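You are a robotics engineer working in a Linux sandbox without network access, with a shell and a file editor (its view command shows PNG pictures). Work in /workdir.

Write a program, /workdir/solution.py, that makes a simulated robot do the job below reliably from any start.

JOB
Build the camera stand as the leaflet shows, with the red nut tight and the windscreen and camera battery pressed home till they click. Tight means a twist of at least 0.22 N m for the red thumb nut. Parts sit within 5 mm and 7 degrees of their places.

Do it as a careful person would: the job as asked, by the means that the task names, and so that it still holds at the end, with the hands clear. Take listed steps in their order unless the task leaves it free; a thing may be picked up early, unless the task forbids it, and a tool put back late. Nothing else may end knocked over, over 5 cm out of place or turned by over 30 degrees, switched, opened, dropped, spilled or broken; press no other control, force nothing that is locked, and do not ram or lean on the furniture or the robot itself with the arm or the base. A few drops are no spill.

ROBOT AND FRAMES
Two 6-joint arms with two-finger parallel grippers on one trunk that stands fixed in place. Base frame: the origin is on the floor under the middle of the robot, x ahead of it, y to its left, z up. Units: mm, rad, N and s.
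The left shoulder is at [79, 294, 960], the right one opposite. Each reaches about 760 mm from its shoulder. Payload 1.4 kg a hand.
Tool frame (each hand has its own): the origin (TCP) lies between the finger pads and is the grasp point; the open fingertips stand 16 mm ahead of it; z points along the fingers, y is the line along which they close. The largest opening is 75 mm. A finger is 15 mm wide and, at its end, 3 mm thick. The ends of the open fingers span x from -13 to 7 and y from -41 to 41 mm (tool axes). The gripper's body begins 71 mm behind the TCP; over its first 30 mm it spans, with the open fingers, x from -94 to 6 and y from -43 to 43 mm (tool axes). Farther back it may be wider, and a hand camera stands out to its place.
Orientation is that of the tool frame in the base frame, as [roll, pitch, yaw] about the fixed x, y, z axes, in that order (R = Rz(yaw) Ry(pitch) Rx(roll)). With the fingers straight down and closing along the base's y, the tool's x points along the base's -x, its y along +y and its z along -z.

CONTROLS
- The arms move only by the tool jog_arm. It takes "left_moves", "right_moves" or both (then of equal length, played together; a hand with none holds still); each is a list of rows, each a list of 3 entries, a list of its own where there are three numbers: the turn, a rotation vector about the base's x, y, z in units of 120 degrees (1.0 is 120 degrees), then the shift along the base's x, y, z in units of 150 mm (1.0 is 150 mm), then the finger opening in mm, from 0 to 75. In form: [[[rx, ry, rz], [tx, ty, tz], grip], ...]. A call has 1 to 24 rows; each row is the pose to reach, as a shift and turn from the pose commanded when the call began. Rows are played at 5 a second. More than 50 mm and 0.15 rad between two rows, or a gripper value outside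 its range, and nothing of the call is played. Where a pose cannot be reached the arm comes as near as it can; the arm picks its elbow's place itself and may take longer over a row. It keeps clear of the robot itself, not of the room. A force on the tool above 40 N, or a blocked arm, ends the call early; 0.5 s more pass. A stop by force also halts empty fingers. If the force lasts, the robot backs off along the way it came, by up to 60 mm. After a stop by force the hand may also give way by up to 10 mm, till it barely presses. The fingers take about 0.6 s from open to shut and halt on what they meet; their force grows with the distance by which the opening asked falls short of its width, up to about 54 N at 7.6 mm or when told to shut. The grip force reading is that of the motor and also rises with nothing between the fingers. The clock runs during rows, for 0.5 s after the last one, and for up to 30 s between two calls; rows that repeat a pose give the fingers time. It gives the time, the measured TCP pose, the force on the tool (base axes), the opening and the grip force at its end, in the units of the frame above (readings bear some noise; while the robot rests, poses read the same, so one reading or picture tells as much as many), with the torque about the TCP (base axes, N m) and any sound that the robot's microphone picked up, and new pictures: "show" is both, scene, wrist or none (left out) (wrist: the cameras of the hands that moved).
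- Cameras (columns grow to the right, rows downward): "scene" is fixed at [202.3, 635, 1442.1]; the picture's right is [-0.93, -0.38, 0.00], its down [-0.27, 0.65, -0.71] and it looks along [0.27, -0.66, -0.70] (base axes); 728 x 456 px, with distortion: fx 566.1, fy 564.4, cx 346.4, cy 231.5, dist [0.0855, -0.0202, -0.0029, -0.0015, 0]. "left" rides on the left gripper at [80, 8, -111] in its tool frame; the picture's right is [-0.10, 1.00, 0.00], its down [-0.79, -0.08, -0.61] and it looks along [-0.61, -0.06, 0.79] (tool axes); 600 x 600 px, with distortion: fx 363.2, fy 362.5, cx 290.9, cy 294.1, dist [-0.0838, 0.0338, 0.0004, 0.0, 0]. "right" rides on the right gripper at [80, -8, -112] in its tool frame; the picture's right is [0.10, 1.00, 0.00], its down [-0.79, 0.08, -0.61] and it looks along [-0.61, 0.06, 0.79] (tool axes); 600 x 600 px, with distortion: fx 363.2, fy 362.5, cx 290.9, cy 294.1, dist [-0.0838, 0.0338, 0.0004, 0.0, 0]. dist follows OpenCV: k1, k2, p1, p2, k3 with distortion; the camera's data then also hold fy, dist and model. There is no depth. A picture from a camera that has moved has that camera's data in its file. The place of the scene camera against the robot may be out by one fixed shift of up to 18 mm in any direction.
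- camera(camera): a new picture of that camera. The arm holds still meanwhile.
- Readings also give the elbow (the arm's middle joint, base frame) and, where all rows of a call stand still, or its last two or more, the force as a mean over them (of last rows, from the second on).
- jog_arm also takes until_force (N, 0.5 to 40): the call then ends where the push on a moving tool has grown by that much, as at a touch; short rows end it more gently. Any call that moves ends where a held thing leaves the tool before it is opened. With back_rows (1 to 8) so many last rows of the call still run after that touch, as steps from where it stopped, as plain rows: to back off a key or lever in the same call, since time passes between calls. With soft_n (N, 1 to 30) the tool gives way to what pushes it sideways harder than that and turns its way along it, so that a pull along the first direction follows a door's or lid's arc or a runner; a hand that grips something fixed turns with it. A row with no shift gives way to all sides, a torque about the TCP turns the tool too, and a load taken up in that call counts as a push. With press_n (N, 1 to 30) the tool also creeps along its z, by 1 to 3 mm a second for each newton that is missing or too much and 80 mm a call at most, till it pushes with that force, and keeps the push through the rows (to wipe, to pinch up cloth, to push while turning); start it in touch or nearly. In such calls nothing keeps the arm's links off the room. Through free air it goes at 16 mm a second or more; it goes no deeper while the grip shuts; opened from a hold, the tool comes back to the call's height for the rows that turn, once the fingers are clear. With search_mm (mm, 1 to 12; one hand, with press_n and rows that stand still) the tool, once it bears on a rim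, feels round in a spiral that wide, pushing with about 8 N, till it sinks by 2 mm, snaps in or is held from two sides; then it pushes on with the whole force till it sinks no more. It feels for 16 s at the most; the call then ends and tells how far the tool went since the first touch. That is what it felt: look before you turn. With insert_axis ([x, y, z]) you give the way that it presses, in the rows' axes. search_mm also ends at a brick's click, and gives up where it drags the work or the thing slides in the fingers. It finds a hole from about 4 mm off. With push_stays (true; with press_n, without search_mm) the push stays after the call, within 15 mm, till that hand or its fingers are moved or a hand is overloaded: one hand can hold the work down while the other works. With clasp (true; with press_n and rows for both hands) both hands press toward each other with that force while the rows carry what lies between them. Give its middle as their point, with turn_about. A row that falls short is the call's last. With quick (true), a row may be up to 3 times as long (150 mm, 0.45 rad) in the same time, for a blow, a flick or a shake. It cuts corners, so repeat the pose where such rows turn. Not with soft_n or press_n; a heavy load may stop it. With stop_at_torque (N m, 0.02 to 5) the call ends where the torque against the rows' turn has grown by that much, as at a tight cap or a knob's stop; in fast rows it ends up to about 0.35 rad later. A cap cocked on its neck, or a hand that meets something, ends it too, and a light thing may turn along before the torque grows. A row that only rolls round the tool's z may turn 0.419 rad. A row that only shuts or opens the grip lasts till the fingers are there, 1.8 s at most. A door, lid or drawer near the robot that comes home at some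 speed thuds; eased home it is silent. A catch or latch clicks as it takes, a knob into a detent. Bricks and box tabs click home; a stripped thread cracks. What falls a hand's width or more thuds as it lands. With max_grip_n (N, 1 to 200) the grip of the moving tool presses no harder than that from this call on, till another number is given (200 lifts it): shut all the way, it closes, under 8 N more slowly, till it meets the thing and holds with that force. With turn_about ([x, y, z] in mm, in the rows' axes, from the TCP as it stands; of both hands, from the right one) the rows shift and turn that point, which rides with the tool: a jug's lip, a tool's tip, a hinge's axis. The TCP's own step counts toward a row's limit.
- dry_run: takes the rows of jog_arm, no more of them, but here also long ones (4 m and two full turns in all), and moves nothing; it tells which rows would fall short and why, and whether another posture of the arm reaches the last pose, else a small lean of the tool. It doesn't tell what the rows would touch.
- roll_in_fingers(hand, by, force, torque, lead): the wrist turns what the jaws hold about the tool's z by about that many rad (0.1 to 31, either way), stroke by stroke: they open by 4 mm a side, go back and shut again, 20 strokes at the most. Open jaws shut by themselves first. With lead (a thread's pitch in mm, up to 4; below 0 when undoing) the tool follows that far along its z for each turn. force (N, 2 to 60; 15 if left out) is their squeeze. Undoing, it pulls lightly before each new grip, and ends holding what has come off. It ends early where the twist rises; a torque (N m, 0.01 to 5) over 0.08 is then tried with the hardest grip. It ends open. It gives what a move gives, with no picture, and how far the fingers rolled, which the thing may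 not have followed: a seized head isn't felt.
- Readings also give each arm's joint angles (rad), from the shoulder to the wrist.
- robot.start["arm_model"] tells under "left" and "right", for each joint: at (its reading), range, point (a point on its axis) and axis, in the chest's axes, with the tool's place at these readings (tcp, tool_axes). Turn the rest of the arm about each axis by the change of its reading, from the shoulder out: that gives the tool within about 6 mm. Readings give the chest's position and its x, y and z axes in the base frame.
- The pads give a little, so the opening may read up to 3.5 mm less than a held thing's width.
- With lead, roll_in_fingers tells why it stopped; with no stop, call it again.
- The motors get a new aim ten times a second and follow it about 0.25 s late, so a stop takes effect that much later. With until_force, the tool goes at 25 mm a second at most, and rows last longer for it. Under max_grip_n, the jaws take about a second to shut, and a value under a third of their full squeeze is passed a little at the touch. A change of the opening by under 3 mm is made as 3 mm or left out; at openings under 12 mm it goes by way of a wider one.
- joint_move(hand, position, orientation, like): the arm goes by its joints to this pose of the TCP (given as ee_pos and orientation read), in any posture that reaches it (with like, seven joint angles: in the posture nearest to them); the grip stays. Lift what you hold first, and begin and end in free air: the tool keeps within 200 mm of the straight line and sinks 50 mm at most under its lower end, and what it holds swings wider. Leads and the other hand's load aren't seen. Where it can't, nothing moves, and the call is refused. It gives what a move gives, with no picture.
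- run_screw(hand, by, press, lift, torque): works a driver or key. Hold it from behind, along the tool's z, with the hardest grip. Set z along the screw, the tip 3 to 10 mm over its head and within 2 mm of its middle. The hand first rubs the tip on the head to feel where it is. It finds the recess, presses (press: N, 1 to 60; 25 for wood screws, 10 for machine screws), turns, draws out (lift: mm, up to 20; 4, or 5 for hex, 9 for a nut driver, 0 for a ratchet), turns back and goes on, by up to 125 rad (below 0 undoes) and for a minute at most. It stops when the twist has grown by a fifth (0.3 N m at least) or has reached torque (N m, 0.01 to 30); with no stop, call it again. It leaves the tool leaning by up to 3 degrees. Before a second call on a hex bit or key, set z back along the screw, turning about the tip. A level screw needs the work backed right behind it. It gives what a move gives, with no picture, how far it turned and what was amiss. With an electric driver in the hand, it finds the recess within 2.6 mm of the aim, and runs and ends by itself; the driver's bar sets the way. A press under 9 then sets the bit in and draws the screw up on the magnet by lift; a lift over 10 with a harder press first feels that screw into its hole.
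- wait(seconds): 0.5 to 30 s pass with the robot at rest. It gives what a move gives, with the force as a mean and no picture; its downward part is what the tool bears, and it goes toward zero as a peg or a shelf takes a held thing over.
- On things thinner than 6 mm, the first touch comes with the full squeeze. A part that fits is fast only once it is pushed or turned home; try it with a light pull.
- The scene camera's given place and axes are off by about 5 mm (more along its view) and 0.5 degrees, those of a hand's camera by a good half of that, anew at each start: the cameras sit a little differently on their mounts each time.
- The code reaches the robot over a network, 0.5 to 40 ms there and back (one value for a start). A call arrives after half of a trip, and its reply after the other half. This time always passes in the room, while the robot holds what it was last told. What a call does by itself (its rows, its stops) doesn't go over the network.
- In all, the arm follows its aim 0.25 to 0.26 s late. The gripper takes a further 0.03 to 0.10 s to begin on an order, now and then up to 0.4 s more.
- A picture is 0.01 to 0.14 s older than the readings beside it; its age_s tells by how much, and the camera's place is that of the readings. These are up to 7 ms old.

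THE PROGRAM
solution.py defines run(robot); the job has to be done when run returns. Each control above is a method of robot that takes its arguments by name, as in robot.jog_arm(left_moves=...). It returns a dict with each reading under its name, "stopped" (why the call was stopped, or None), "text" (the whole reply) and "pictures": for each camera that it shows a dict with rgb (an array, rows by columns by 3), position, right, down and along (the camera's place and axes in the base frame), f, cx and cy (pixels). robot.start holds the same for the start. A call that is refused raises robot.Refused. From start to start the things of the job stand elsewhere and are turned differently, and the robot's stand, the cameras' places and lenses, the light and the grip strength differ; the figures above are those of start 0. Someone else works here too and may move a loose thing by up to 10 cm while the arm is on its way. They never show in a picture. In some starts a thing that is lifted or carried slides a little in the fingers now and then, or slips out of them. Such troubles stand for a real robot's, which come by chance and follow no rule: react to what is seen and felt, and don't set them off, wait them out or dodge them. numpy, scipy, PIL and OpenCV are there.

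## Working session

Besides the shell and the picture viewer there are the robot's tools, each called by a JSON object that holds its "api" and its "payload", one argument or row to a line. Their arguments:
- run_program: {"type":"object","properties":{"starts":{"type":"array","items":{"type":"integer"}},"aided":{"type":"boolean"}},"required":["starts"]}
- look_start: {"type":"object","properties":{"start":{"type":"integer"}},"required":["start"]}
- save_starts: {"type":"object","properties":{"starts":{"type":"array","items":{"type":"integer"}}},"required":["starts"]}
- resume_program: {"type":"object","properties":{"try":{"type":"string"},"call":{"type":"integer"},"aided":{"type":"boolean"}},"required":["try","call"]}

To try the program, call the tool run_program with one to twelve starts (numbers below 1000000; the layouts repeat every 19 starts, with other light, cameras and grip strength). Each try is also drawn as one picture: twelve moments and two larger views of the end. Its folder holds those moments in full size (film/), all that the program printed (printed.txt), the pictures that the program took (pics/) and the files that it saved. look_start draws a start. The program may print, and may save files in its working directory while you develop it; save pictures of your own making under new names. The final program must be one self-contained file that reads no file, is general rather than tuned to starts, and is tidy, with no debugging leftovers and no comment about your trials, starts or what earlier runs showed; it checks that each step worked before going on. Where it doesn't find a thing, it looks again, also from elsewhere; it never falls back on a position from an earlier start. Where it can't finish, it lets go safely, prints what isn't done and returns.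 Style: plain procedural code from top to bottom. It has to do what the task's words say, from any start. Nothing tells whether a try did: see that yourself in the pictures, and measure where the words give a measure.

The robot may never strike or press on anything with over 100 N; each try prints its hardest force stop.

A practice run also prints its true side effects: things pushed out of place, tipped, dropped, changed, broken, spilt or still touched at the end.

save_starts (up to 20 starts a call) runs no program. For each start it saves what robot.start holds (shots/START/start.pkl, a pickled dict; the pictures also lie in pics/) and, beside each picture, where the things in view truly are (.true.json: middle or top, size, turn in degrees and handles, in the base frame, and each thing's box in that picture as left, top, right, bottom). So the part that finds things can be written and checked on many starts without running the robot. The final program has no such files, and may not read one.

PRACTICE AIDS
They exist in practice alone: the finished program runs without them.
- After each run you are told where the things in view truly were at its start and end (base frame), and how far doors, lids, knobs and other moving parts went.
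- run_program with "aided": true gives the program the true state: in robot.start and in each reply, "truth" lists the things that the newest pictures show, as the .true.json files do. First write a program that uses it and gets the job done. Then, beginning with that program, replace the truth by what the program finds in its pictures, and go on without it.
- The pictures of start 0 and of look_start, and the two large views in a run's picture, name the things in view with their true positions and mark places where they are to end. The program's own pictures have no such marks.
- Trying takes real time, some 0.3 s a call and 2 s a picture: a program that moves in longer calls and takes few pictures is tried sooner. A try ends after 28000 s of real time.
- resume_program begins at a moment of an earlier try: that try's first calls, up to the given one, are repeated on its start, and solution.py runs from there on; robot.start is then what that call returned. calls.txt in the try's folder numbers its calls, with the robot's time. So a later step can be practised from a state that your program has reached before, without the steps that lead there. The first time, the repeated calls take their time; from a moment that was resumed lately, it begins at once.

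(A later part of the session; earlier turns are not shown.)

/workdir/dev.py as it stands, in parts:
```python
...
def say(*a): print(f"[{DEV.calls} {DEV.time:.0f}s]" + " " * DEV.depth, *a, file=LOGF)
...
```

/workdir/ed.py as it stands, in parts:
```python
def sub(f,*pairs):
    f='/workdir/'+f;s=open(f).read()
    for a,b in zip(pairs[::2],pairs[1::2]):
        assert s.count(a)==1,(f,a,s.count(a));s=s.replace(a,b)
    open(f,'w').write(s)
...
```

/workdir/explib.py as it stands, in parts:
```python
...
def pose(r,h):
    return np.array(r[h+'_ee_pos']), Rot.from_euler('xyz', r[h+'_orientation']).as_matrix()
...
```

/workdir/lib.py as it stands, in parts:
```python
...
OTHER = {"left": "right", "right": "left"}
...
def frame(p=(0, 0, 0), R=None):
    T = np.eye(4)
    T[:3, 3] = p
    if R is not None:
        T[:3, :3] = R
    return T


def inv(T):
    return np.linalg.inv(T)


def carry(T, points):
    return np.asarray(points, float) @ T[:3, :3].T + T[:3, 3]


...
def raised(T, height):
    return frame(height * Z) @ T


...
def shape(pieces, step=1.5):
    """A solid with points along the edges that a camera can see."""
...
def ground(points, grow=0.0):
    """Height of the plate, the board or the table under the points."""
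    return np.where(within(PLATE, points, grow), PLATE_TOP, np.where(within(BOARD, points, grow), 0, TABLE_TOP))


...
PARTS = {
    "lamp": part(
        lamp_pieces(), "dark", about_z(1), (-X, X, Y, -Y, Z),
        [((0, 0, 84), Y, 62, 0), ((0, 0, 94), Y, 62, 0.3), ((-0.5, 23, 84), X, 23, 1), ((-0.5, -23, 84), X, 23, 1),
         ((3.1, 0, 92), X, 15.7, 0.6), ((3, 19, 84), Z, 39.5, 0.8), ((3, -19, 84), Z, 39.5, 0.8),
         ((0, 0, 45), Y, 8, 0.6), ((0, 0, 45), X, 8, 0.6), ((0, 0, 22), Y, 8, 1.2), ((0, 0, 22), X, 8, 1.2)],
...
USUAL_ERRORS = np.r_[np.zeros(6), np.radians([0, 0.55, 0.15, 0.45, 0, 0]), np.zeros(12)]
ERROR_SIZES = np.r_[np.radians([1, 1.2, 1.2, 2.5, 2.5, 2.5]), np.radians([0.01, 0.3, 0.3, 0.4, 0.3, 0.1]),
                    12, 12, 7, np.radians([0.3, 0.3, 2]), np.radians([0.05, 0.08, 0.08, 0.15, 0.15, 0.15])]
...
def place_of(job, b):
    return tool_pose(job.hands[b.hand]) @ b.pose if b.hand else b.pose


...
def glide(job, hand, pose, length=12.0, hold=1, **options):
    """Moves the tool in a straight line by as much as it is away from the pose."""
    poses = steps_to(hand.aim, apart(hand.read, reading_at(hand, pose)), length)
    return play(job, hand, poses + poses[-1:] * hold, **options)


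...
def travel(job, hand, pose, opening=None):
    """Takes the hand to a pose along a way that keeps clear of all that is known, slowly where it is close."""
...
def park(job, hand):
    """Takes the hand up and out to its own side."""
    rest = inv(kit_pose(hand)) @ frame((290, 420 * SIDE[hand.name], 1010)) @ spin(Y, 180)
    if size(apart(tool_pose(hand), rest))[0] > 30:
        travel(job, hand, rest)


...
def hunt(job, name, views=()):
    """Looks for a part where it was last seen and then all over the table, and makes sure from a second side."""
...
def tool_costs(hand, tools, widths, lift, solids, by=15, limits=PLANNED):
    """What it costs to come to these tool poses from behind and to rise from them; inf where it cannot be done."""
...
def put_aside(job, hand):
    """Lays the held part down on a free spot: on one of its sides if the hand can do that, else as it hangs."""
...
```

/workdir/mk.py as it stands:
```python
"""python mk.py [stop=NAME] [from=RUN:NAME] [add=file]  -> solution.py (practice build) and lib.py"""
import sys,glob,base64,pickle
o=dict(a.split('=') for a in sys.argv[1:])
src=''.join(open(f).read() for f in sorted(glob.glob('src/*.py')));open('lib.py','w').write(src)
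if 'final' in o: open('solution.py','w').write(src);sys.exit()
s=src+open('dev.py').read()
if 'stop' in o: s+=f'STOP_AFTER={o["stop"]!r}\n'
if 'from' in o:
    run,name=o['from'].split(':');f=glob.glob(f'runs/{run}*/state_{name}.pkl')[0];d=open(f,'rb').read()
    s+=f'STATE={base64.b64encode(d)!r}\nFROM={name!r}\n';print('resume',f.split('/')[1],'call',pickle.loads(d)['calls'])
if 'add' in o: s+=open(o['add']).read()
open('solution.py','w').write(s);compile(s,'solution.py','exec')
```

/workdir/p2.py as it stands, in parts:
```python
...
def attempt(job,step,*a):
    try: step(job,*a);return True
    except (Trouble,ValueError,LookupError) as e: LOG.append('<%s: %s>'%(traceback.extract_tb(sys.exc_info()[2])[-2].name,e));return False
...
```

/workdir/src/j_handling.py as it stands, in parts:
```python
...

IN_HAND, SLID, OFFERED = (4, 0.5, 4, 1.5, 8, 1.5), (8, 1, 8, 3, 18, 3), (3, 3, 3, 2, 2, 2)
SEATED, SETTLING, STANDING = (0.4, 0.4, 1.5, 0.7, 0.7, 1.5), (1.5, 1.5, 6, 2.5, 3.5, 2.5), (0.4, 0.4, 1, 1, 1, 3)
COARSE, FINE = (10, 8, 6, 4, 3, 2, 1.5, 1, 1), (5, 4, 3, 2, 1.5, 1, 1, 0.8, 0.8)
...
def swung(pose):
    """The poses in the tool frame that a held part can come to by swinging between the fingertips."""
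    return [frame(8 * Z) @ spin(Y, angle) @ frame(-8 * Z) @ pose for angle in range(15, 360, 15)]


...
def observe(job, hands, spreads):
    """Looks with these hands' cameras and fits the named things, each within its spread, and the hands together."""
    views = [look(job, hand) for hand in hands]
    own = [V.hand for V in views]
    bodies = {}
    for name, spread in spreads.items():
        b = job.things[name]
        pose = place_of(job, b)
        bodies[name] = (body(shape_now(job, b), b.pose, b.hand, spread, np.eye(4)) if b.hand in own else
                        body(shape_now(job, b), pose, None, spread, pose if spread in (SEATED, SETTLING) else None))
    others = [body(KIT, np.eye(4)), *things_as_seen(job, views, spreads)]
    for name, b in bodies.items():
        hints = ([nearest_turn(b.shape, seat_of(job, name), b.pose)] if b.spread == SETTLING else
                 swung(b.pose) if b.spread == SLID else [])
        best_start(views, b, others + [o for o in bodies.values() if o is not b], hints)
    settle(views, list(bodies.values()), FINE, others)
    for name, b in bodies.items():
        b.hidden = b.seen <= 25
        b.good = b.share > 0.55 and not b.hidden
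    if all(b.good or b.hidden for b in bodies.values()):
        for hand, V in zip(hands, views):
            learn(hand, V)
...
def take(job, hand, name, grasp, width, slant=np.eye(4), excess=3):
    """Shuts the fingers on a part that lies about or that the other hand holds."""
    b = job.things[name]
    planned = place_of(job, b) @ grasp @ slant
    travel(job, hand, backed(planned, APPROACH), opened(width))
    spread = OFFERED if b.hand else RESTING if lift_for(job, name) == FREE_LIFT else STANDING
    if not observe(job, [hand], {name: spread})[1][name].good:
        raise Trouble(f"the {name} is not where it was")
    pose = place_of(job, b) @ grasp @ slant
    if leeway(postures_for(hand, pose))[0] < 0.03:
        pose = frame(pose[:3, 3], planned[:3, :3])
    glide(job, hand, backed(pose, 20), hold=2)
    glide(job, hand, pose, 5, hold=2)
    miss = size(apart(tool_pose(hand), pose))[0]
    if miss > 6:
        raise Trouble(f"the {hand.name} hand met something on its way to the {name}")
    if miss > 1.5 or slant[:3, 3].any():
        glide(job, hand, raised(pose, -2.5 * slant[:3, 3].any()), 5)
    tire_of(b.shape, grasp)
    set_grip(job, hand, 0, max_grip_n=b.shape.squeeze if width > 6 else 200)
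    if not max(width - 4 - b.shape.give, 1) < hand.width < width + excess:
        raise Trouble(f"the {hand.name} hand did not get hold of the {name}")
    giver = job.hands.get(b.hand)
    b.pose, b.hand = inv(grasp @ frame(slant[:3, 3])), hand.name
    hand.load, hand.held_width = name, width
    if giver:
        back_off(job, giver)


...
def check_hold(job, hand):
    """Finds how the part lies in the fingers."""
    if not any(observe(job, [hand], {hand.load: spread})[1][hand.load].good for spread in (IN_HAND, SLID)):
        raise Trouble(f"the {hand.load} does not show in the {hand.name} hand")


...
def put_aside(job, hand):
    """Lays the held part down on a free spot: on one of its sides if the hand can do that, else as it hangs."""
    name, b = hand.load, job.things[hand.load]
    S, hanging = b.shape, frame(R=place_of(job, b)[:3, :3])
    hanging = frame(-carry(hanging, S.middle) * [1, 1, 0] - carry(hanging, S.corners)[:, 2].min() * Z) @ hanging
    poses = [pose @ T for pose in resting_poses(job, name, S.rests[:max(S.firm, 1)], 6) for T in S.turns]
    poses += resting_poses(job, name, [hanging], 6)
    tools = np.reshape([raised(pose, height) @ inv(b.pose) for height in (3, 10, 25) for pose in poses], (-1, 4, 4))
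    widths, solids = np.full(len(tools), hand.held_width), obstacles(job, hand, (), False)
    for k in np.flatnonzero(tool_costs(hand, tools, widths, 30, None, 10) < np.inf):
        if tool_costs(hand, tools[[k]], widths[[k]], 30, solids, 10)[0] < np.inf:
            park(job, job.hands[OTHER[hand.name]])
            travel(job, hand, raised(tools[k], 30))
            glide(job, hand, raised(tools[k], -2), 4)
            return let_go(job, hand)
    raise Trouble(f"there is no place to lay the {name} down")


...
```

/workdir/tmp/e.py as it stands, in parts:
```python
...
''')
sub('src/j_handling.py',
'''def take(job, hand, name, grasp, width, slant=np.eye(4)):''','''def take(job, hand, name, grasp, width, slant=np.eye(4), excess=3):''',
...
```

View /workdir/tmp/m.png

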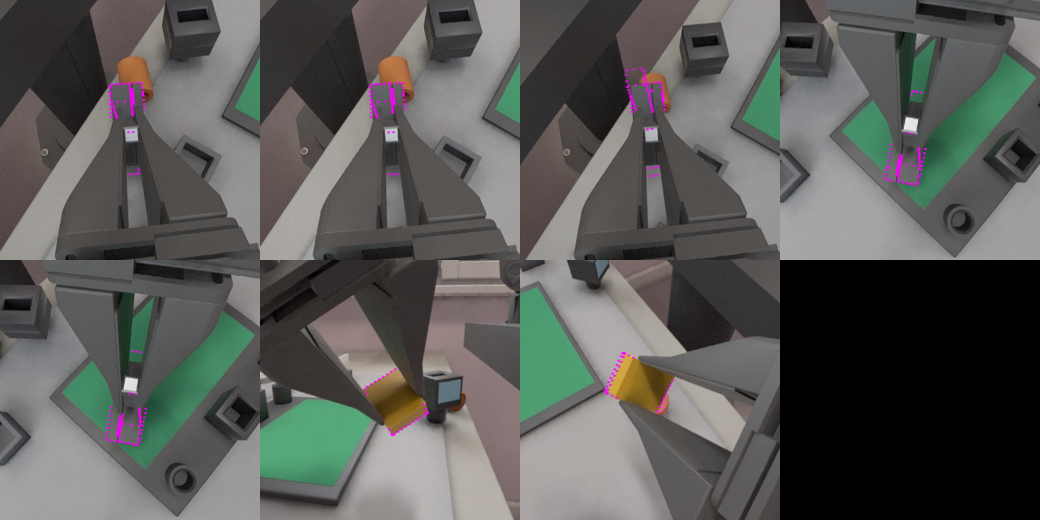

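```bash
cd /workdir && python h1.py wrong 037_start62 037_start63 037_start64 037_start65 > tmp/a.txt; wc -l tmp/a.txt; grep -E "WRONG|miss" tmp/a.txt; cat tmp/p2a.txt | tail -n +17 | cut -c1-200
```

```text
82 tmp/a.txt
037_start62/v036.pkl microphone a-38 0.90/137 off 3.5 5 WRONG
037_start62/v038.pkl microphone a47 0.83/137 off 3.5 5 WRONG
037_start62/v040.pkl microphone a-27 0.66/218 off 22.7 96 WRONG
037_start62/v059.pkl post a-54 0.89/132 off 7.9 2 WRONG
037_start62/v061.pkl post a76 0.95/132 off 3.6 2 WRONG
037_start62/v063.pkl post a77 0.95/129 off 6.8 2 WRONG
037_start62/v065.pkl post a-79 0.91/130 off 5.3 2 WRONG
037_start62/v067.pkl post a-48 0.90/105 off 7.9 3 WRONG
037_start62/v075.pkl arm a-50 0.51/69 off 57.8 174 miss
037_start63/v017.pkl lamp a75 0.82/390 off 3.3 7 WRONG
037_start63/v035.pkl microphone a57 0.88/136 off 16.6 6 WRONG
037_start63/v057.pkl post a-84 0.93/150 off 3.7 1 WRONG
037_start63/v058.pkl post a80 0.91/154 off 8.0 1 WRONG
037_start63/v062.pkl post a95 0.96/107 off 0.6 180 WRONG
037_start63/v067.pkl arm a90 0.71/72 off 88.3 92 WRONG
037_start63/v105.pkl battery a-61 0.96/89 off 2.8 10 WRONG
037_start64/v012.pkl lamp a-28 0.79/475 off 2.3 6 WRONG
037_start64/v033.pkl microphone a-67 0.89/132 off 4.2 6 WRONG
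037_start64/v058.pkl post a-56 0.94/154 off 4.1 0 WRONG
037_start64/v060.pkl post a97 0.94/155 off 4.9 1 WRONG
037_start64/v062.pkl post a-66 0.96/140 off 3.9 1 WRONG
037_start64/v067.pkl arm a36 0.55/128 off 52.0 176 miss
037_start65/v013.pkl lamp a-54 0.74/334 off 3.3 1 WRONG
037_start65/v017.pkl lamp a48 0.74/273 off 3.5 1 WRONG
037_start65/v035.pkl microphone a39 0.84/136 off 4.1 6 WRONG
037_start65/v037.pkl microphone a-86 0.85/144 off 3.7 2 WRONG
037_start65/v058.pkl post a-75 0.98/139 off 6.0 0 WRONG
037_start65/v060.pkl post a38 0.96/138 off 3.1 0 WRONG
037_start65/v062.pkl post a-67 0.97/135 off 4.9 0 WRONG
56 (448, 100)  lam:pH dif:p mic:p win:p pos:p arm:p nut:p cam:p bat:p 33s
57 (448, 0)  lam:pp dif:p mic:p win:p pos:p arm:pp nut:p cam:p bat:p 42s
```

```bash
cd /workdir && python - <<'E'
from ed import *
sub('src/j_handling.py',
'''IN_HAND, SLID, OFFERED = (4, 0.5, 4, 1.5, 8, 1.5), (8, 1, 8, 3, 18, 3), (3, 3, 3, 2, 2, 2)
''','''# Spreads: by about how many mm and degrees a part may differ from where it is thought to be.
IN_HAND, SLID, SWUNG = (4, 0.5, 4, 1.5, 8, 1.5), (8, 1, 8, 3, 18, 3), (6, 1, 6, 3, 12, 3)
OFFERED = (3, 3, 3, 2, 2, 2)
''',
'swung(b.pose) if b.spread == SLID else [])','swung(b.pose) if b.spread == SWUNG else [])',
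'''    if not observe(job, [hand], {name: spread})[1][name].good:
        raise''','''    if not observe(job, [hand], {name: spread})[1][name].good:
        if giver:
            observe(job, [hand, giver], {name: SWUNG})
        raise''',
'''    b = job.things[name]
    planned = place_of(job, b) @ grasp @ slant
''','''    b = job.things[name]
    giver, planned = job.hands.get(b.hand), place_of(job, b) @ grasp @ slant
''',
'spread = OFFERED if b.hand else','spread = OFFERED if giver else',
'''    giver = job.hands.get(b.hand)
    b.pose, b.hand = inv(grasp''','''    b.pose, b.hand = inv(grasp''',
'''for spread in (IN_HAND, SLID)):
''','''for spread in (IN_HAND, SLID)):
        observe(job, [hand], {hand.load: SWUNG})
''',
'''    for k in np.flatnonzero(tool_costs(hand, tools, widths, 30, None, 10) < np.inf):
        if tool_costs(hand, tools[[k]], widths[[k]], 30, solids, 10)[0] < np.inf:
            park(job, job.hands[OTHER[hand.name]])
            travel(job, hand, raised(tools[k], 30))
            glide(job, hand, raised(tools[k], -2), 4)
''','''    for k in np.flatnonzero(tool_costs(hand, tools, widths, 60, None, 10) < np.inf):
        if tool_costs(hand, tools[[k]], widths[[k]], 60, solids, 10)[0] < np.inf:
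            park(job, job.hands[OTHER[hand.name]])
            travel(job, hand, raised(tools[k], 60))
            glide(job, hand, raised(tools[k], -2), 4, may_stop=True, until_force=15)
''')
E
cat > hold.py <<'E'

# practice test: the battery is first put into its holder, then all is surveyed afresh
_survey3 = survey
def survey(job):
    global fit_mount
    _survey3(job)
    S = PARTS["battery"]; old = dict(vars(S))
    vars(S).update(base="kit", seat=frame((-90, -250, 0)), depth=10, rim=10, clicks=False, push=4, slack=0)
    for tries in range(3):
        if attempt(job, _mount, "battery", tries): break
    say("HELD", carry(job.things["battery"].pose, S.middle), job.things["battery"].pose[2, :3])
    vars(S).update(old); job.done.clear()
    for hand in job.hands.values(): park(job, hand); hand.shunned = []
    job.things.clear(); job.lost.clear()
    for hand in job.hands.values(): hand.errors, hand.doubt = USUAL_ERRORS, np.diag(ERROR_SIZES ** 2)
    fit_mount = lambda hand, V: None
    _survey3(job)
E
python mk.py add=hold.py && python lint.py; pkill -f p2.py; cat tmp/p2a.txt | tail -n +19 | cut -c1-200
```

```text
unused global run
attrs never read set()
no docstring []
```

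{"api": "run_program", "payload": {
  "starts": [86,87,88,89]
}}

```text
start 86: the program ran to its end; ended at 1142 s after 475 calls; force stops 0; side effects: none; picture: runs/042_start86/film.png
truly, at the start (base frame, mm): silver post middle [603.0, 175.0, 839.0], turned -90.0 degrees; blue camera arm middle [545.0, 308.0, 755.0], turned 39.0 degrees; black camera middle [355.0, 22.0, 774.0], turned -31.0 degrees; small lamp middle [629.0, -94.0, 757.0], turned -28.0 degrees; white diffuser middle [528.0, -255.0, 770.0], turned -90.0 degrees; silver microphone middle [618.0, -270.0, 789.0], turned -90.0 degrees; red thumb nut middle [455.0, 154.0, 756.0], turned -32.0 degrees; yellow camera battery middle [557.0, -272.0, 751.0], turned -179.0 degrees; orange windscreen middle [343.0, -166.0, 759.0], turned 153.0 degrees
truly, at the end (base frame, mm): silver post middle [559.0, 0.0, 847.0], turned -90.0 degrees; blue camera arm middle [513.0, 0.0, 923.0], turned -91.0 degrees; black camera middle [477.0, 0.0, 933.0], turned -91.0 degrees; small lamp middle [559.0, 76.0, 805.0], turned -91.0 degrees; white diffuser middle [553.0, 76.0, 845.0], turned -91.0 degrees; silver microphone middle [560.0, -76.0, 797.0], turned -90.0 degrees; red thumb nut middle [557.0, -1.0, 939.0], turned -10.0 degrees; yellow camera battery middle [477.0, 0.0, 959.0], turned 89.0 degrees; orange windscreen middle [560.0, -76.0, 836.0], turned 168.0 degrees
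[323] the nut is not where it was
The camera stand is built.

start 87: the program ran to its end; ended at 1185 s after 516 calls; force stops 0; side effects: none; picture: runs/042_start87/film.png
truly, at the start (base frame, mm): silver post middle [553.0, 225.0, 839.0], turned -90.0 degrees; blue camera arm middle [559.0, 321.0, 755.0], turned 32.0 degrees; black camera middle [358.0, -115.0, 776.0], turned -90.0 degrees; small lamp middle [596.0, -117.0, 757.0], turned 179.0 degrees; white diffuser middle [478.0, -205.0, 770.0], turned -90.0 degrees; silver microphone middle [568.0, -220.0, 789.0], turned -90.0 degrees; red thumb nut middle [497.0, 200.0, 756.0], turned 76.0 degrees; yellow camera battery middle [429.0, -294.0, 746.0], turned -158.0 degrees; orange windscreen middle [276.0, 48.0, 757.0], turned -135.0 degrees
truly, at the end (base frame, mm): silver post middle [509.0, 50.0, 847.0], turned -90.0 degrees; blue camera arm middle [463.0, 50.0, 923.0], turned -91.0 degrees; black camera middle [427.0, 51.0, 933.0], turned -91.0 degrees; small lamp middle [510.0, 126.0, 805.0], turned -92.0 degrees; white diffuser middle [503.0, 126.0, 845.0], turned -93.0 degrees; silver microphone middle [510.0, -26.0, 797.0], turned -45.0 degrees; red thumb nut middle [508.0, 50.0, 939.0], turned 99.0 degrees; yellow camera battery middle [427.0, 51.0, 959.0], turned 89.0 degrees; orange windscreen middle [510.0, -26.0, 836.0], turned 131.0 degrees
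[59] the battery does not sit in its place
The camera stand is built.

start 88: the program ran to its end; ended at 1150 s after 446 calls; force stops 0; side effects: none; picture: runs/042_start88/film.png
truly, at the start (base frame, mm): silver post middle [503.0, 225.0, 839.0], turned -90.0 degrees; blue camera arm middle [398.0, 335.0, 755.0], turned 9.0 degrees; black camera middle [246.0, -10.0, 774.0], turned -141.0 degrees; small lamp middle [508.0, -55.0, 776.0], turned -30.0 degrees; white diffuser middle [428.0, -205.0, 770.0], turned -90.0 degrees; silver microphone middle [518.0, -220.0, 789.0], turned -90.0 degrees; red thumb nut middle [279.0, 202.0, 756.0], turned 75.0 degrees; yellow camera battery middle [263.0, -133.0, 751.0], turned -70.0 degrees; orange windscreen middle [226.0, -71.0, 757.0], turned -137.0 degrees; stand plate middle [398.0, 50.0, 767.0], turned -90.0 degrees; grey kit board middle [408.0, 50.0, 755.0], turned -90.0 degrees; stand leaflet middle [698.0, 11.0, 873.0], turned -88.0 degrees
truly, at the end (base frame, mm): silver post middle [459.0, 50.0, 847.0], turned -90.0 degrees; blue camera arm middle [413.0, 50.0, 923.0], turned -90.0 degrees; black camera middle [377.0, 50.0, 933.0], turned -90.0 degrees; small lamp middle [459.0, 126.0, 805.0], turned -92.0 degrees; white diffuser middle [453.0, 127.0, 845.0], turned -92.0 degrees; silver microphone middle [460.0, -26.0, 797.0], turned -90.0 degrees; red thumb nut middle [457.0, 50.0, 939.0], turned 41.0 degrees; yellow camera battery middle [377.0, 50.0, 959.0], turned -89.0 degrees; orange windscreen middle [460.0, -26.0, 836.0], turned 142.0 degrees
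The camera stand is built.

start 89: the program ran to its end; ended at 1103 s after 453 calls; force stops 0; side effects: none; picture: runs/042_start89/film.png
truly, at the start (base frame, mm): silver post middle [603.0, 125.0, 839.0], turned -90.0 degrees; blue camera arm middle [464.0, 147.0, 755.0], turned -103.0 degrees; black camera middle [354.0, -7.0, 774.0], turned -121.0 degrees; small lamp middle [567.0, -206.0, 756.0], turned -175.0 degrees; white diffuser middle [528.0, -305.0, 770.0], turned -90.0 degrees; silver microphone middle [618.0, -320.0, 789.0], turned -90.0 degrees; red thumb nut middle [330.0, -142.0, 754.0], turned 84.0 degrees; yellow camera battery middle [448.0, -375.0, 748.0], turned 73.0 degrees; orange windscreen middle [468.0, -191.0, 759.0], turned -13.0 degrees; stand plate middle [498.0, -50.0, 767.0], turned -90.0 degrees; grey kit board middle [508.0, -50.0, 755.0], turned -90.0 degrees
truly, at the end (base frame, mm): silver post middle [559.0, -50.0, 847.0], turned -90.0 degrees; blue camera arm middle [513.0, -50.0, 923.0], turned -91.0 degrees; black camera middle [477.0, -50.0, 933.0], turned -91.0 degrees; small lamp middle [559.0, 26.0, 805.0], turned -90.0 degrees; silver microphone middle [560.0, -126.0, 797.0], turned -90.0 degrees; red thumb nut middle [557.0, -51.0, 939.0], turned -22.0 degrees; yellow camera battery middle [476.0, -50.0, 959.0], turned -91.0 degrees; orange windscreen middle [560.0, -126.0, 836.0], turned -180.0 degrees
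The camera stand is built.
```

```bash
cd /workdir && W=150 ./lg 042 'HELD|TROUBLE|hunt|take battery'; cat > aside.py <<'E'

# practice test: each loose part is put aside after its first pick
_pick_up4, ASIDE = pick_up, {"lamp", "windscreen", "arm", "nut", "camera", "battery"}
def pick_up(job, name):
    _pick_up4(job, name)
    b = job.things[name]
    if name in ASIDE and b.hand:
        ASIDE.discard(name); hand = job.hands[b.hand]
        if name in ("lamp", "camera"): b.pose = swung(b.pose)[3 if name == "lamp" else 20]
        put_aside(job, hand)
        P = carry(b.pose, b.shape.skin); say("ASIDE", name, "height %.1f" % (P[:, 2] - ground(P)).min()); hunt(job, name)
E
python mk.py add=aside.py
```

```text
== 042_start86
[17 46s] take battery right w33.0 slant[0. 0. 0.]0 p[  55.8 -273.2   22.8] tilt16 az12 grasp [16.3 -3.3 16.5] [-1.   0.3  0. ]
[31 129s] take battery right w25.0 slant[0. 0. 0.]0 p[-44.1 -60.3  27.5] tilt30 az120 grasp [-15.    0.   28.3] [ 0.9  0.  -0.5]
[40 160s] take battery left w11.0 slant[0. 0. 0.]0 p[-135.8 -194.9  151.4] tilt57 az-59 grasp [ 0. -9.  0.] [0.  0.7 0.7]
[76 220s] HELD [ -90.5 -251.7   15.9] [ 0. -0.  1.]
[323 716s] TROUBLE mount:2481 mount:2330 bring_home:2246 pick_up:1926 take:1824 Trouble('the nut is not where it was')
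[325 718s] hunt nut
[440 1078s] take battery right w25.0 slant[0. 0. 0.]0 p[ -98.1 -250.4   36. ] tilt45 az-0 grasp [-9.  0. 36.] [ 0.7  0.  -0.7]
== 042_start87
[18 48s] take battery right w25.0 slant[0. 0. 0.]0 p[ -15.8 -356.    16.6] tilt32 az104 grasp [15.   0.  28.4] [-0.9  0.  -0.5]
[28 98s] take battery left w11.0 slant[0. 0. 0.]0 p[ -81.6 -260.3  152.1] tilt84 az-66 grasp [0. 9. 0.] [-0.  -0.7  0.7]
[59 149s] TROUBLE mount:2337 Trouble('the battery does not sit in its place')
[63 154s] hunt battery
[69 168s] HELD [ -90.4 -251.7   17.1] [-0. -0.  1.]
[459 1074s] take battery right w25.0 slant[0. 0. 0.]0 p[ -86.6 -251.1   34.6] tilt15 az176 grasp [-2.   0.  34.4] [ 0.3  0.  -1. ]
[474 1111s] take battery left w25.0 slant[0. 0. 0.]0 p[-134.5  -42.2   36. ] tilt45 az-60 grasp [ 9.  0. 36.] [-0.7  0.  -0.7]
== 042_start88
[19 53s] take battery left w25.0 slant[0. 0. 0.]0 p[-137.9 -184.2   22.2] tilt14 az-166 grasp [16.3  0.  18.7] [-1.   0.   0.3]
[30 124s] take battery right w11.0 slant[0. 0. 0.]0 p[-85.2 -32.8  69.1] tilt51 az113 grasp [ 0.   6.4 35. ] [-0.  -0.5 -0.9]
[55 164s] HELD [ -90.4 -249.    16.5] [0. 0. 1.]
[398 1051s] take battery right w25.0 slant[0. 0. 0.]0 p[ -87.7 -250.2   34.5] tilt16 az178 grasp [-2.   0.  34.4] [ 0.3  0.  -1. ]
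[412 1080s] take battery right w25.0 slant[0. 0. 0.]0 p[-125.5  -57.8   36. ] tilt45 az120 grasp [-9.  0. 36.] [ 0.7  0.  -0.7]
== 042_start89
[17 48s] take battery right w25.0 slant[0. 0. 0.]0 p[ -64.9 -324.6   15.3] tilt46 az-7 grasp [-13.   0.  31.] [ 0.7  0.  -0.7]
[32 140s] take battery left w25.0 slant[0. 0. 0.]0 p[-11.1 138.1  21.8] tilt15 az-120 grasp [-16.3   0.   18.7] [1.  0.  0.3]
[42 176s] take battery right w11.0 slant[0. 0. 0.]0 p[-99.4 218.1  97.5] tilt62 az71 grasp [ 0.  -6.4 -2. ] [0.  0.5 0.9]
[73 225s] HELD [ -91.1 -248.1   16.6] [-0.  0.  1.]
[421 1044s] take battery right w25.0 slant[0. 0. 0.]0 p[ -99.1 -249.5   36. ] tilt45 az0 grasp [ 9.  0. 36.] [-0.7  0.  -0.7]
```

{"api": "run_program", "payload": {
  "starts": [90,91,92,93]
}}

```text
start 90: the program ran to its end; ended at 1344 s after 380 calls; force stops 0; side effects: none; picture: runs/043_start90/film.png
truly, at the start (base frame, mm): silver post middle [603.0, 275.0, 839.0], turned -90.0 degrees; blue camera arm middle [523.0, 285.0, 755.0], turned -179.0 degrees; black camera middle [364.0, 96.0, 774.0], turned -60.0 degrees; small lamp middle [564.0, -78.0, 757.0], turned -155.0 degrees; white diffuser middle [528.0, -155.0, 770.0], turned -90.0 degrees; silver microphone middle [618.0, -170.0, 789.0], turned -90.0 degrees; red thumb nut middle [345.0, 242.0, 756.0], turned 16.0 degrees; yellow camera battery middle [419.0, -192.0, 751.0], turned 81.0 degrees; orange windscreen middle [368.0, 170.0, 759.0], turned 129.0 degrees; stand plate middle [498.0, 100.0, 767.0], turned -90.0 degrees; grey kit board middle [508.0, 100.0, 755.0], turned -90.0 degrees
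truly, at the end (base frame, mm): silver post middle [603.0, 275.0, 839.0], turned -90.0 degrees; blue camera arm middle [523.0, 285.0, 755.0], turned -179.0 degrees; black camera middle [364.0, 96.0, 774.0], turned -60.0 degrees; small lamp middle [372.0, -227.0, 755.0], turned -106.0 degrees; white diffuser middle [582.0, 174.0, 766.0], turned 86.0 degrees; silver microphone middle [618.0, -170.0, 789.0], turned -90.0 degrees; red thumb nut middle [345.0, 242.0, 756.0], turned 16.0 degrees; yellow camera battery middle [419.0, -192.0, 751.0], turned 81.0 degrees; orange windscreen middle [368.0, 170.0, 759.0], turned 128.0 degrees
[117] the diffuser does not sit in its place
[142] the left hand met something on its way to the diffuser
[204] the diffuser does not sit in its place
[244] the diffuser does not sit in its place
[317] the diffuser is not to be found
[347] the diffuser is not to be found
[377] the diffuser is not to be found
[377] giving up on the diffuser
Not done: diffuser, microphone, windscreen, post, arm, nut, camera, battery

start 91: the program ran to its end; ended at 1170 s after 512 calls; force stops 0; side effects: none; picture: runs/043_start91/film.png
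truly, at the start (base frame, mm): silver post middle [553.0, 225.0, 839.0], turned -90.0 degrees; blue camera arm middle [547.0, 338.0, 755.0], turned -91.0 degrees; black camera middle [358.0, -115.0, 776.0], turned -90.0 degrees; small lamp middle [589.0, -63.0, 757.0], turned -123.0 degrees; white diffuser middle [478.0, -205.0, 770.0], turned -90.0 degrees; silver microphone middle [568.0, -220.0, 789.0], turned -90.0 degrees; red thumb nut middle [453.0, 203.0, 756.0], turned 37.0 degrees; yellow camera battery middle [358.0, -306.0, 746.0], turned -145.0 degrees; orange windscreen middle [303.0, -38.0, 759.0], turned -49.0 degrees; stand plate middle [448.0, 50.0, 767.0], turned -90.0 degrees; grey kit board middle [458.0, 50.0, 755.0], turned -90.0 degrees
truly, at the end (base frame, mm): silver post middle [509.0, 50.0, 847.0], turned -90.0 degrees; blue camera arm middle [463.0, 50.0, 923.0], turned -91.0 degrees; black camera middle [427.0, 51.0, 933.0], turned -91.0 degrees; small lamp middle [509.0, 126.0, 805.0], turned -90.0 degrees; white diffuser middle [503.0, 126.0, 845.0], turned -89.0 degrees; silver microphone middle [510.0, -26.0, 797.0], turned -46.0 degrees; red thumb nut middle [507.0, 50.0, 939.0], turned 45.0 degrees; yellow camera battery middle [427.0, 51.0, 959.0], turned 89.0 degrees; orange windscreen middle [510.0, -26.0, 836.0], turned 91.0 degrees
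[428] the camera slipped out of the right hand
The camera stand is built.

start 92: the program ran to its end; ended at 1164 s after 506 calls; force stops 0; side effects: none; picture: runs/043_start92/film.png
truly, at the start (base frame, mm): silver post middle [553.0, 175.0, 839.0], turned -90.0 degrees; blue camera arm middle [547.0, 283.0, 755.0], turned 97.0 degrees; black camera middle [292.0, 21.0, 774.0], turned -178.0 degrees; small lamp middle [581.0, -177.0, 757.0], turned -176.0 degrees; white diffuser middle [478.0, -255.0, 770.0], turned -90.0 degrees; silver microphone middle [568.0, -270.0, 789.0], turned -90.0 degrees; red thumb nut middle [417.0, 138.0, 756.0], turned -88.0 degrees; yellow camera battery middle [426.0, -234.0, 751.0], turned -35.0 degrees; orange windscreen middle [401.0, -142.0, 759.0], turned -19.0 degrees; stand plate middle [448.0, 0.0, 767.0], turned -90.0 degrees; grey kit board middle [458.0, 0.0, 755.0], turned -90.0 degrees
truly, at the end (base frame, mm): silver post middle [509.0, 0.0, 847.0], turned -90.0 degrees; blue camera arm middle [463.0, 1.0, 923.0], turned -91.0 degrees; black camera middle [428.0, 1.0, 933.0], turned -91.0 degrees; small lamp middle [510.0, 76.0, 805.0], turned -90.0 degrees; white diffuser middle [503.0, 76.0, 845.0], turned -90.0 degrees; silver microphone middle [510.0, -76.0, 797.0], turned -82.0 degrees; red thumb nut middle [507.0, 0.0, 939.0], turned -113.0 degrees; yellow camera battery middle [428.0, 1.0, 959.0], turned -90.0 degrees; orange windscreen middle [510.0, -76.0, 836.0], turned -179.0 degrees
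The camera stand is built.

start 93: the program ran to its end; ended at 1221 s after 498 calls; force stops 0; side effects: none; picture: runs/043_start93/film.png
truly, at the start (base frame, mm): silver post middle [553.0, 125.0, 839.0], turned -90.0 degrees; blue camera arm middle [497.0, 185.0, 755.0], turned 1.0 degrees; black camera middle [289.0, 42.0, 774.0], turned 11.0 degrees; small lamp middle [578.0, -230.0, 757.0], turned 177.0 degrees; white diffuser middle [478.0, -305.0, 770.0], turned -90.0 degrees; silver microphone middle [568.0, -320.0, 789.0], turned -90.0 degrees; red thumb nut middle [302.0, 101.0, 756.0], turned -36.0 degrees; yellow camera battery middle [565.0, -387.0, 746.0], turned 90.0 degrees; orange windscreen middle [459.0, -222.0, 759.0], turned 148.0 degrees; stand plate middle [448.0, -50.0, 767.0], turned -90.0 degrees; grey kit board middle [458.0, -50.0, 755.0], turned -90.0 degrees
truly, at the end (base frame, mm): silver post middle [509.0, -49.0, 847.0], turned -90.0 degrees; blue camera arm middle [463.0, -49.0, 923.0], turned -91.0 degrees; black camera middle [428.0, -48.0, 933.0], turned -91.0 degrees; small lamp middle [509.0, 26.0, 805.0], turned -90.0 degrees; white diffuser middle [503.0, 27.0, 845.0], turned -90.0 degrees; silver microphone middle [510.0, -126.0, 797.0], turned -93.0 degrees; red thumb nut middle [508.0, -49.0, 939.0], turned -87.0 degrees; yellow camera battery middle [428.0, -48.0, 959.0], turned -92.0 degrees; orange windscreen middle [510.0, -126.0, 836.0], turned 40.0 degrees
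The camera stand is built.
```

```bash
cd /workdir && W=150 ./lg 043 'ASIDE|stopped in'; awk -F'[][ ]' '$2>=18 && $2<=145' runs/043_start90/log.txt | grep -v -E "lean|twist|home_in|STATE" | cut -c1-210 | tail -n +9
```

```text
== 043_start90
[29 93s] ASIDE lamp height 1.7
== 043_start91
[30 90s] ASIDE lamp height 7.1
[165 351s] ASIDE windscreen height 2.3
[258 529s] ASIDE arm height 1.6
[308 627s] ASIDE nut height 0.1
[391 943s]    > jog_arm left {'max_grip_n': 25, 'stop_at_torque': 0.15} F [-3.8, 2.8, -0.4] T [-0.07, -0.12, -0.04] w 32.1 23.4 | ['stopped in row 7 (
[416 988s] ASIDE camera height 0.4
[428 1013s]    > jog_arm right {} F [4.0, 1.7, 1.8] T [-0.06, -0.01, 0.0] w 0.0 46.1 | ['stopped in row 6 (right hand): the held thing left the tool; 
[474 1097s] ASIDE battery height 4.3
== 043_start92
[29 94s] ASIDE lamp height 6.4
[154 332s] ASIDE windscreen height 1.9
[252 532s] ASIDE arm height -0.0
[316 656s] ASIDE nut height 0.1
[396 954s]    > jog_arm left {'max_grip_n': 25, 'stop_at_torque': 0.15} F [-4.2, 4.8, 0.2] T [-0.08, -0.14, -0.06] w 31.9 24.4 | ['stopped in row 8 (l
[419 993s] ASIDE camera height 1.0
[462 1073s] ASIDE battery height 1.5
== 043_start93
[28 98s] ASIDE lamp height 7.7
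[148 338s] ASIDE windscreen height 0.8
[252 586s] ASIDE arm height 2.9
[296 672s] ASIDE nut height 1.1
[375 970s]    > jog_arm right {'max_grip_n': 25, 'stop_at_torque': 0.15} F [-7.6, -1.5, -0.6] T [0.08, -0.12, -0.05] w 33.1 22.5 | ['stopped in row 6 
[400 1010s] ASIDE camera height 3.4
[452 1122s] ASIDE battery height 0.7
[18 46s]   adopt camera [-134.    -3.3   29.4] up [0. 0. 1.] 0.84 0.56 954 [860, 786, 693]
[18 46s] survey 0.89 0.92 0.84 0.83 0.90 0.80 0.87 missing []
[18 46s] make_sure lamp [2331, 1940] [] calls 0 changed False
[18 46s] take lamp right w39.5 slant[0. 0. 0.]0 p[  31.9 -158.8   21.9] tilt31 az24 grasp [  9.7 -22.8  84. ] [-0.9  0.5  0. ]
[20 75s] o008 r kit0.78 (1.1 0.0 0.6|-0.1 -0.0 -0.0) lamp 0.95/304 (-0.2 -0.1 0.1|-0.1 0.0 -0.1)
[25 82s] o009 r kit0.78 (-0.4 0.2 -1.0|-0.1 0.1 0.1) lamp 0.97/259 (0.0 -0.0 -0.0|-0.0 0.0 -0.0)
[25 82s] put_aside lamp
[27 90s] let_go F [0.  0.2 0.7] slack (0.9 -0.0 -1.1|0.3 -0.2 -0.1)
[29 93s] ASIDE lamp height 1.7
[29 93s] hunt lamp
[31 97s]   look_at v010 right [ -21.3 -250.4   32.8] kit 0.84
[31 97s]   adopt lamp [ -15.7 -250.3   14.4] up [ 1.  0. -0.] 0.83 0.94 340 [461, 420]
[33 102s]   look_at v011 right [ -18.9 -227.1   13. ] kit 0.80
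[33 102s]   adopt lamp [ -15.9 -250.3   12.6] up [ 1.  0. -0.] 0.86 0.96 691 [903]
[33 102s] make_sure lamp [903] [] calls 0 changed False
[33 102s] take lamp right w8.0 slant[0. 0. 0.]0 p[ -16.1 -259.2   20.7] tilt14 az86 grasp [ 7.4  0.  43. ] [-1.   0.   0.3]
[35 110s] o012 r kit0.80 (0.4 0.1 1.5|-0.0 0.0 0.1) lamp 0.97/229 (-0.0 0.0 0.1|0.3 0.6 0.1)
[40 116s] o013 r kit0.84 (0.3 -1.6 -0.2|-0.1 0.2 -0.1) lamp 0.97/155 (0.0 0.1 0.0|0.4 -0.0 0.1)
[40 116s] hand_over p[-149.5 -164.9  144.8] tilt54 az115
[42 120s] o014 r kit0.93 (1.8 -0.5 -0.6|0.0 -0.2 -0.1) lamp 0.92/157 (0.0 -0.0 -0.0|-0.0 0.1 0.1)
[42 120s] take lamp left w62.0 slant[0. 0. 0.]0 p[-153.9 -125.5  159.3] tilt83 az-76 grasp [-1.3  0.  86.3] [ 0.5  0.  -0.9]
[44 125s] o015 l kit0.98 (-0.3 -0.2 0.6|-0.1 -0.0 -0.0) lamp 0.87/526 (-0.3 0.4 -0.1|0.1 -0.3 -0.2)
[52 139s] o016 l kit0.00 (0.0 0.0 0.0|0.0 0.0 0.0) lamp 0.87/522 (-0.0 0.0 0.0|0.0 0.2 0.0)
[52 139s] put_in lamp p[59.7 76.1 92.3] tilt30 az-0
[58 154s] o018 l kit0.90 (-0.3 -2.4 -1.4|-0.2 -0.1 0.0) r kit0.82 (-0.1 -1.2 0.0|0.0 0.0 -0.2) lamp 0.91/748 (0.1 -0.0 -0.1|-0.1 -0.1 -0.0)
[58 154s] misfit 31.3 (4.2 2.2 -9.5|0.4 -1.7 0.3) F [0.5 0.1 0.1]
[62 159s] o020 l kit0.91 (0.3 -0.4 0.3|-0.0 -0.2 0.0) r kit0.83 (0.2 -0.8 0.1|0.0 -0.0 -0.1) lamp 0.89/751 (0.1 -0.0 -0.1|-0.1 -0.1 -0.1)
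[62 159s] misfit 31.3 (-0.5 0.9 0.2|0.2 0.1 0.2) F [-4.8  2.2 -0.3]
[66 164s] o022 l kit0.92 (-0.1 0.0 0.1|0.0 -0.0 -0.0) r kit0.82 (0.1 -0.6 -0.2|0.0 0.0 -0.1) lamp 0.87/759 (0.1 -0.0 -0.0|-0.0 -0.1 -0.1)
[66 164s] misfit 31.3 (-0.3 -0.0 -0.6|-0.2 0.1 -0.0) F [0.6 0.  1.3]
[69 171s] sink 3 reached 0.3 (0.0 0.0 0.3|0.2 0.0 0.0) F [-0.2  0.1  3.3]
[71 171s] o024 l kit0.93 (0.1 -0.4 0.1|0.0 -0.0 -0.0) r kit0.83 (0.1 -0.5 -0.2|0.0 0.0 -0.0) lamp 0.88/559 (0.1 -0.0 -0.1|-0.0 -0.2 -0.1)
[71 171s] misfit 0 (-0.4 -0.5 -0.4|-0.3 0.2 -0.2) F [-0.2  0.1  3.3]
[71 171s] let_go F [-0.2  0.1  3.3] slack (1.2 0.0 -0.8|-0.1 -0.3 0.2)
[75 174s] o026 l kit0.92 (0.0 0.2 -0.8|0.0 0.1 -0.0) r kit0.84 (0.1 -0.4 -0.2|-0.0 0.0 -0.0) lamp 0.91/677 (-0.0 0.0 -0.0|0.0 0.0 -0.0)
[75 174s] make_sure lamp [651, 367] [] calls 0 changed False
[75 174s] DONE lamp offset 0.5 mm 0.7 deg
[75 174s] make_sure diffuser [264] [] calls 0 changed False
[77 184s] take diffuser left w55.0 slant[0. 0. 0.]0 p[  18.7 -254.9   50.5] tilt60 az-0 grasp [-11.    0.   50.3] [ 0.9  0.  -0.5]
[79 188s] o027 l kit0.92 (-1.0 -1.5 -0.5|0.2 -0.0 -0.4) diffuser 0.94/125 (0.1 -0.2 -0.2|-0.5 0.0 1.9)
[85 196s] o028 l kit0.91 (-2.4 -1.0 -1.4|0.1 0.1 -0.2) diffuser 0.88/119 (0.5 0.0 -0.3|0.2 -0.9 0.2)
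[85 196s] put_in diffuser p[ 42.1  76.2 125. ] tilt54 az0
[90 206s] o030 l kit0.94 (-0.2 -1.4 0.4|-0.1 -0.1 -0.1) r kit0.87 (1.1 -2.4 1.0|0.0 -0.0 -0.2) lamp 0.93/733 (-0.1 0.1 -0.0|0.0 0.1 -0.0) diffuser 0.93/195 (-0.8 0.4 0.5|0.9 1.5 0.4)
[90 206s] misfit 42 (1.8 0.5 -15.6|0.7 -4.1 2.3) F [-1.1 -0.1  1.2]
[94 212s] o032 l kit0.92 (0.3 0.2 -0.4|0.0 -0.0 0.0) r kit0.87 (1.1 -1.8 0.4|0.0 -0.0 -0.2) lamp 0.90/683 (-0.2 -0.1 -0.0|-0.0 0.2 -0.1) diffuser 0.89/195 (-0.5 0.6 0.4|1.5 0.9 0.9)
[94 212s] misfit 42 (-0.8 0.2 -0.1|0.6 0.0 2.3) F [ 0.3 -0.1  1.9]
[97 215s] o034 l kit0.94 (0.2 0.2 -0.1|0.0 -0.0 0.0) r kit0.88 (0.9 -1.4 0.2|0.0 -0.0 -0.2) lamp 0.89/703 (-0.1 0.0 -0.0|0.0 0.1 -0.0) diffuser 0.82/227 (-0.1 0.3 0.2|0.8 0.3 0.2)
[97 215s] misfit 42 (-0.9 -0.1 -0.0|0.4 4.2 2.1) F [-0.8  0.2  1.5]
[100 218s] o036 l kit0.96 (-0.1 0.3 0.3|0.0 -0.0 0.0) r kit0.88 (0.9 -1.2 0.1|0.0 0.0 -0.1) lamp 0.90/696 (0.1 -0.1 -0.1|-0.1 0.0 -0.3) diffuser 0.84/214 (-0.6 -0.1 0.4|-0.1 1.1 0.2)
[100 218s] misfit 42 (3.0 0.0 -1.5|-0.2 -8.2 -0.7) F [-1.3  0.9  1.7]
[103 223s] shake 2 slack (-6.4 0.5 -6.4|0.1 2.2 -0.5) F [ 1.9 -0.8  2. ]
[111 239s] sink 11 reached 4.8 (-0.6 3.0 6.5|0.6 9.5 1.5) F [-5.1  3.2 -0.1]
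[113 239s] o038 l kit0.86 (-0.5 -1.2 -0.3|-0.0 0.0 -0.1) r kit0.89 (0.4 -0.8 -0.1|-0.0 -0.0 -0.0) lamp 0.89/458 (0.1 -0.1 -0.0|-0.0 -0.0 -0.3) diffuser 0.91/101 (-1.7 -0.2 1.7|-1.2 1.1 -1.7)
[113 239s] misfit 0 (2.4 -4.3 -4.1|-1.2 -3.2 -5.4) F [-5.1  3.2 -0.1]
[113 239s] let_go F [-5.1  3.2 -0.1] slack (-0.5 0.1 0.1|-0.1 0.0 -0.1)
[117 242s] o040 l kit0.87 (0.1 0.6 -0.4|0.0 0.0 0.0) r kit0.88 (0.4 -0.7 -0.1|-0.0 -0.0 -0.1) lamp 0.84/444 (0.1 0.1 0.3|0.1 -0.1 -0.1) diffuser 0.95/281 (-1.0 -0.3 -0.2|-0.4 1.3 -0.0)
[117 242s] TROUBLE mount:2481 mount:2337 Trouble('the diffuser does not sit in its place')
[119 244s] hunt diffuser
[123 253s]   look_at v041 left [53.6 76.5 99.5] kit 0.90
[123 253s]   adopt diffuser [50.3 79.2 99. ] up [ 0. -0.  1.] 0.96 -0.70 140 [120, 82]
[125 258s]   look_at v042 left [50.5 77.4 94.4] kit 0.89
[125 258s]   adopt diffuser [50.5 79.3 99. ] up [ 0. -0.  1.] 0.98 0.79 316 [239]
[125 258s] make_sure diffuser [239] [] calls 0 changed False
[126 292s] take diffuser right w51.0 slant[0. 0. 0.]0 p[42.7 53.7 99.1] tilt90 az37 grasp [11.  24.4 25.5] [-0.9 -0.5  0. ]
[129 299s] o043 r kit0.87 (-1.8 1.7 -1.3|-0.1 0.0 0.3) diffuser 0.95/101 (-0.0 -0.0 0.0|0.1 0.1 0.3)
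[134 311s] o044 r kit0.86 (-0.4 0.8 -0.4|-0.1 0.0 0.1) diffuser 0.79/131 (2.4 -0.0 -2.9|-1.0 -2.9 -0.1)
[134 311s] hand_over p[-166.6 -353.9  131.8] tilt58 az82
[137 321s] o045 r kit0.84 (-0.5 2.1 -0.4|0.1 0.1 0.2) diffuser 0.85/130 (-1.8 0.2 1.4|0.1 2.9 -0.1)
[137 321s] take diffuser left w3.0 slant[0. 0. 0.]0 p[-173.7 -314.5  134.4] tilt61 az-73 grasp [ 0.  -5.4  3.6] [0.  0.7 0.7]
[140 328s] o046 l kit0.55 (0.8 -0.0 0.9|-0.1 -0.1 0.1) diffuser 0.80/135 (0.1 -2.5 -1.0|-0.3 0.2 -0.1)
[142 332s] TROUBLE mount:2481 mount:2330 bring_home:2252 regrasp:1986 hand_over:1951 take:1832 Trouble('the left hand met something on its way to the diffuser')
```

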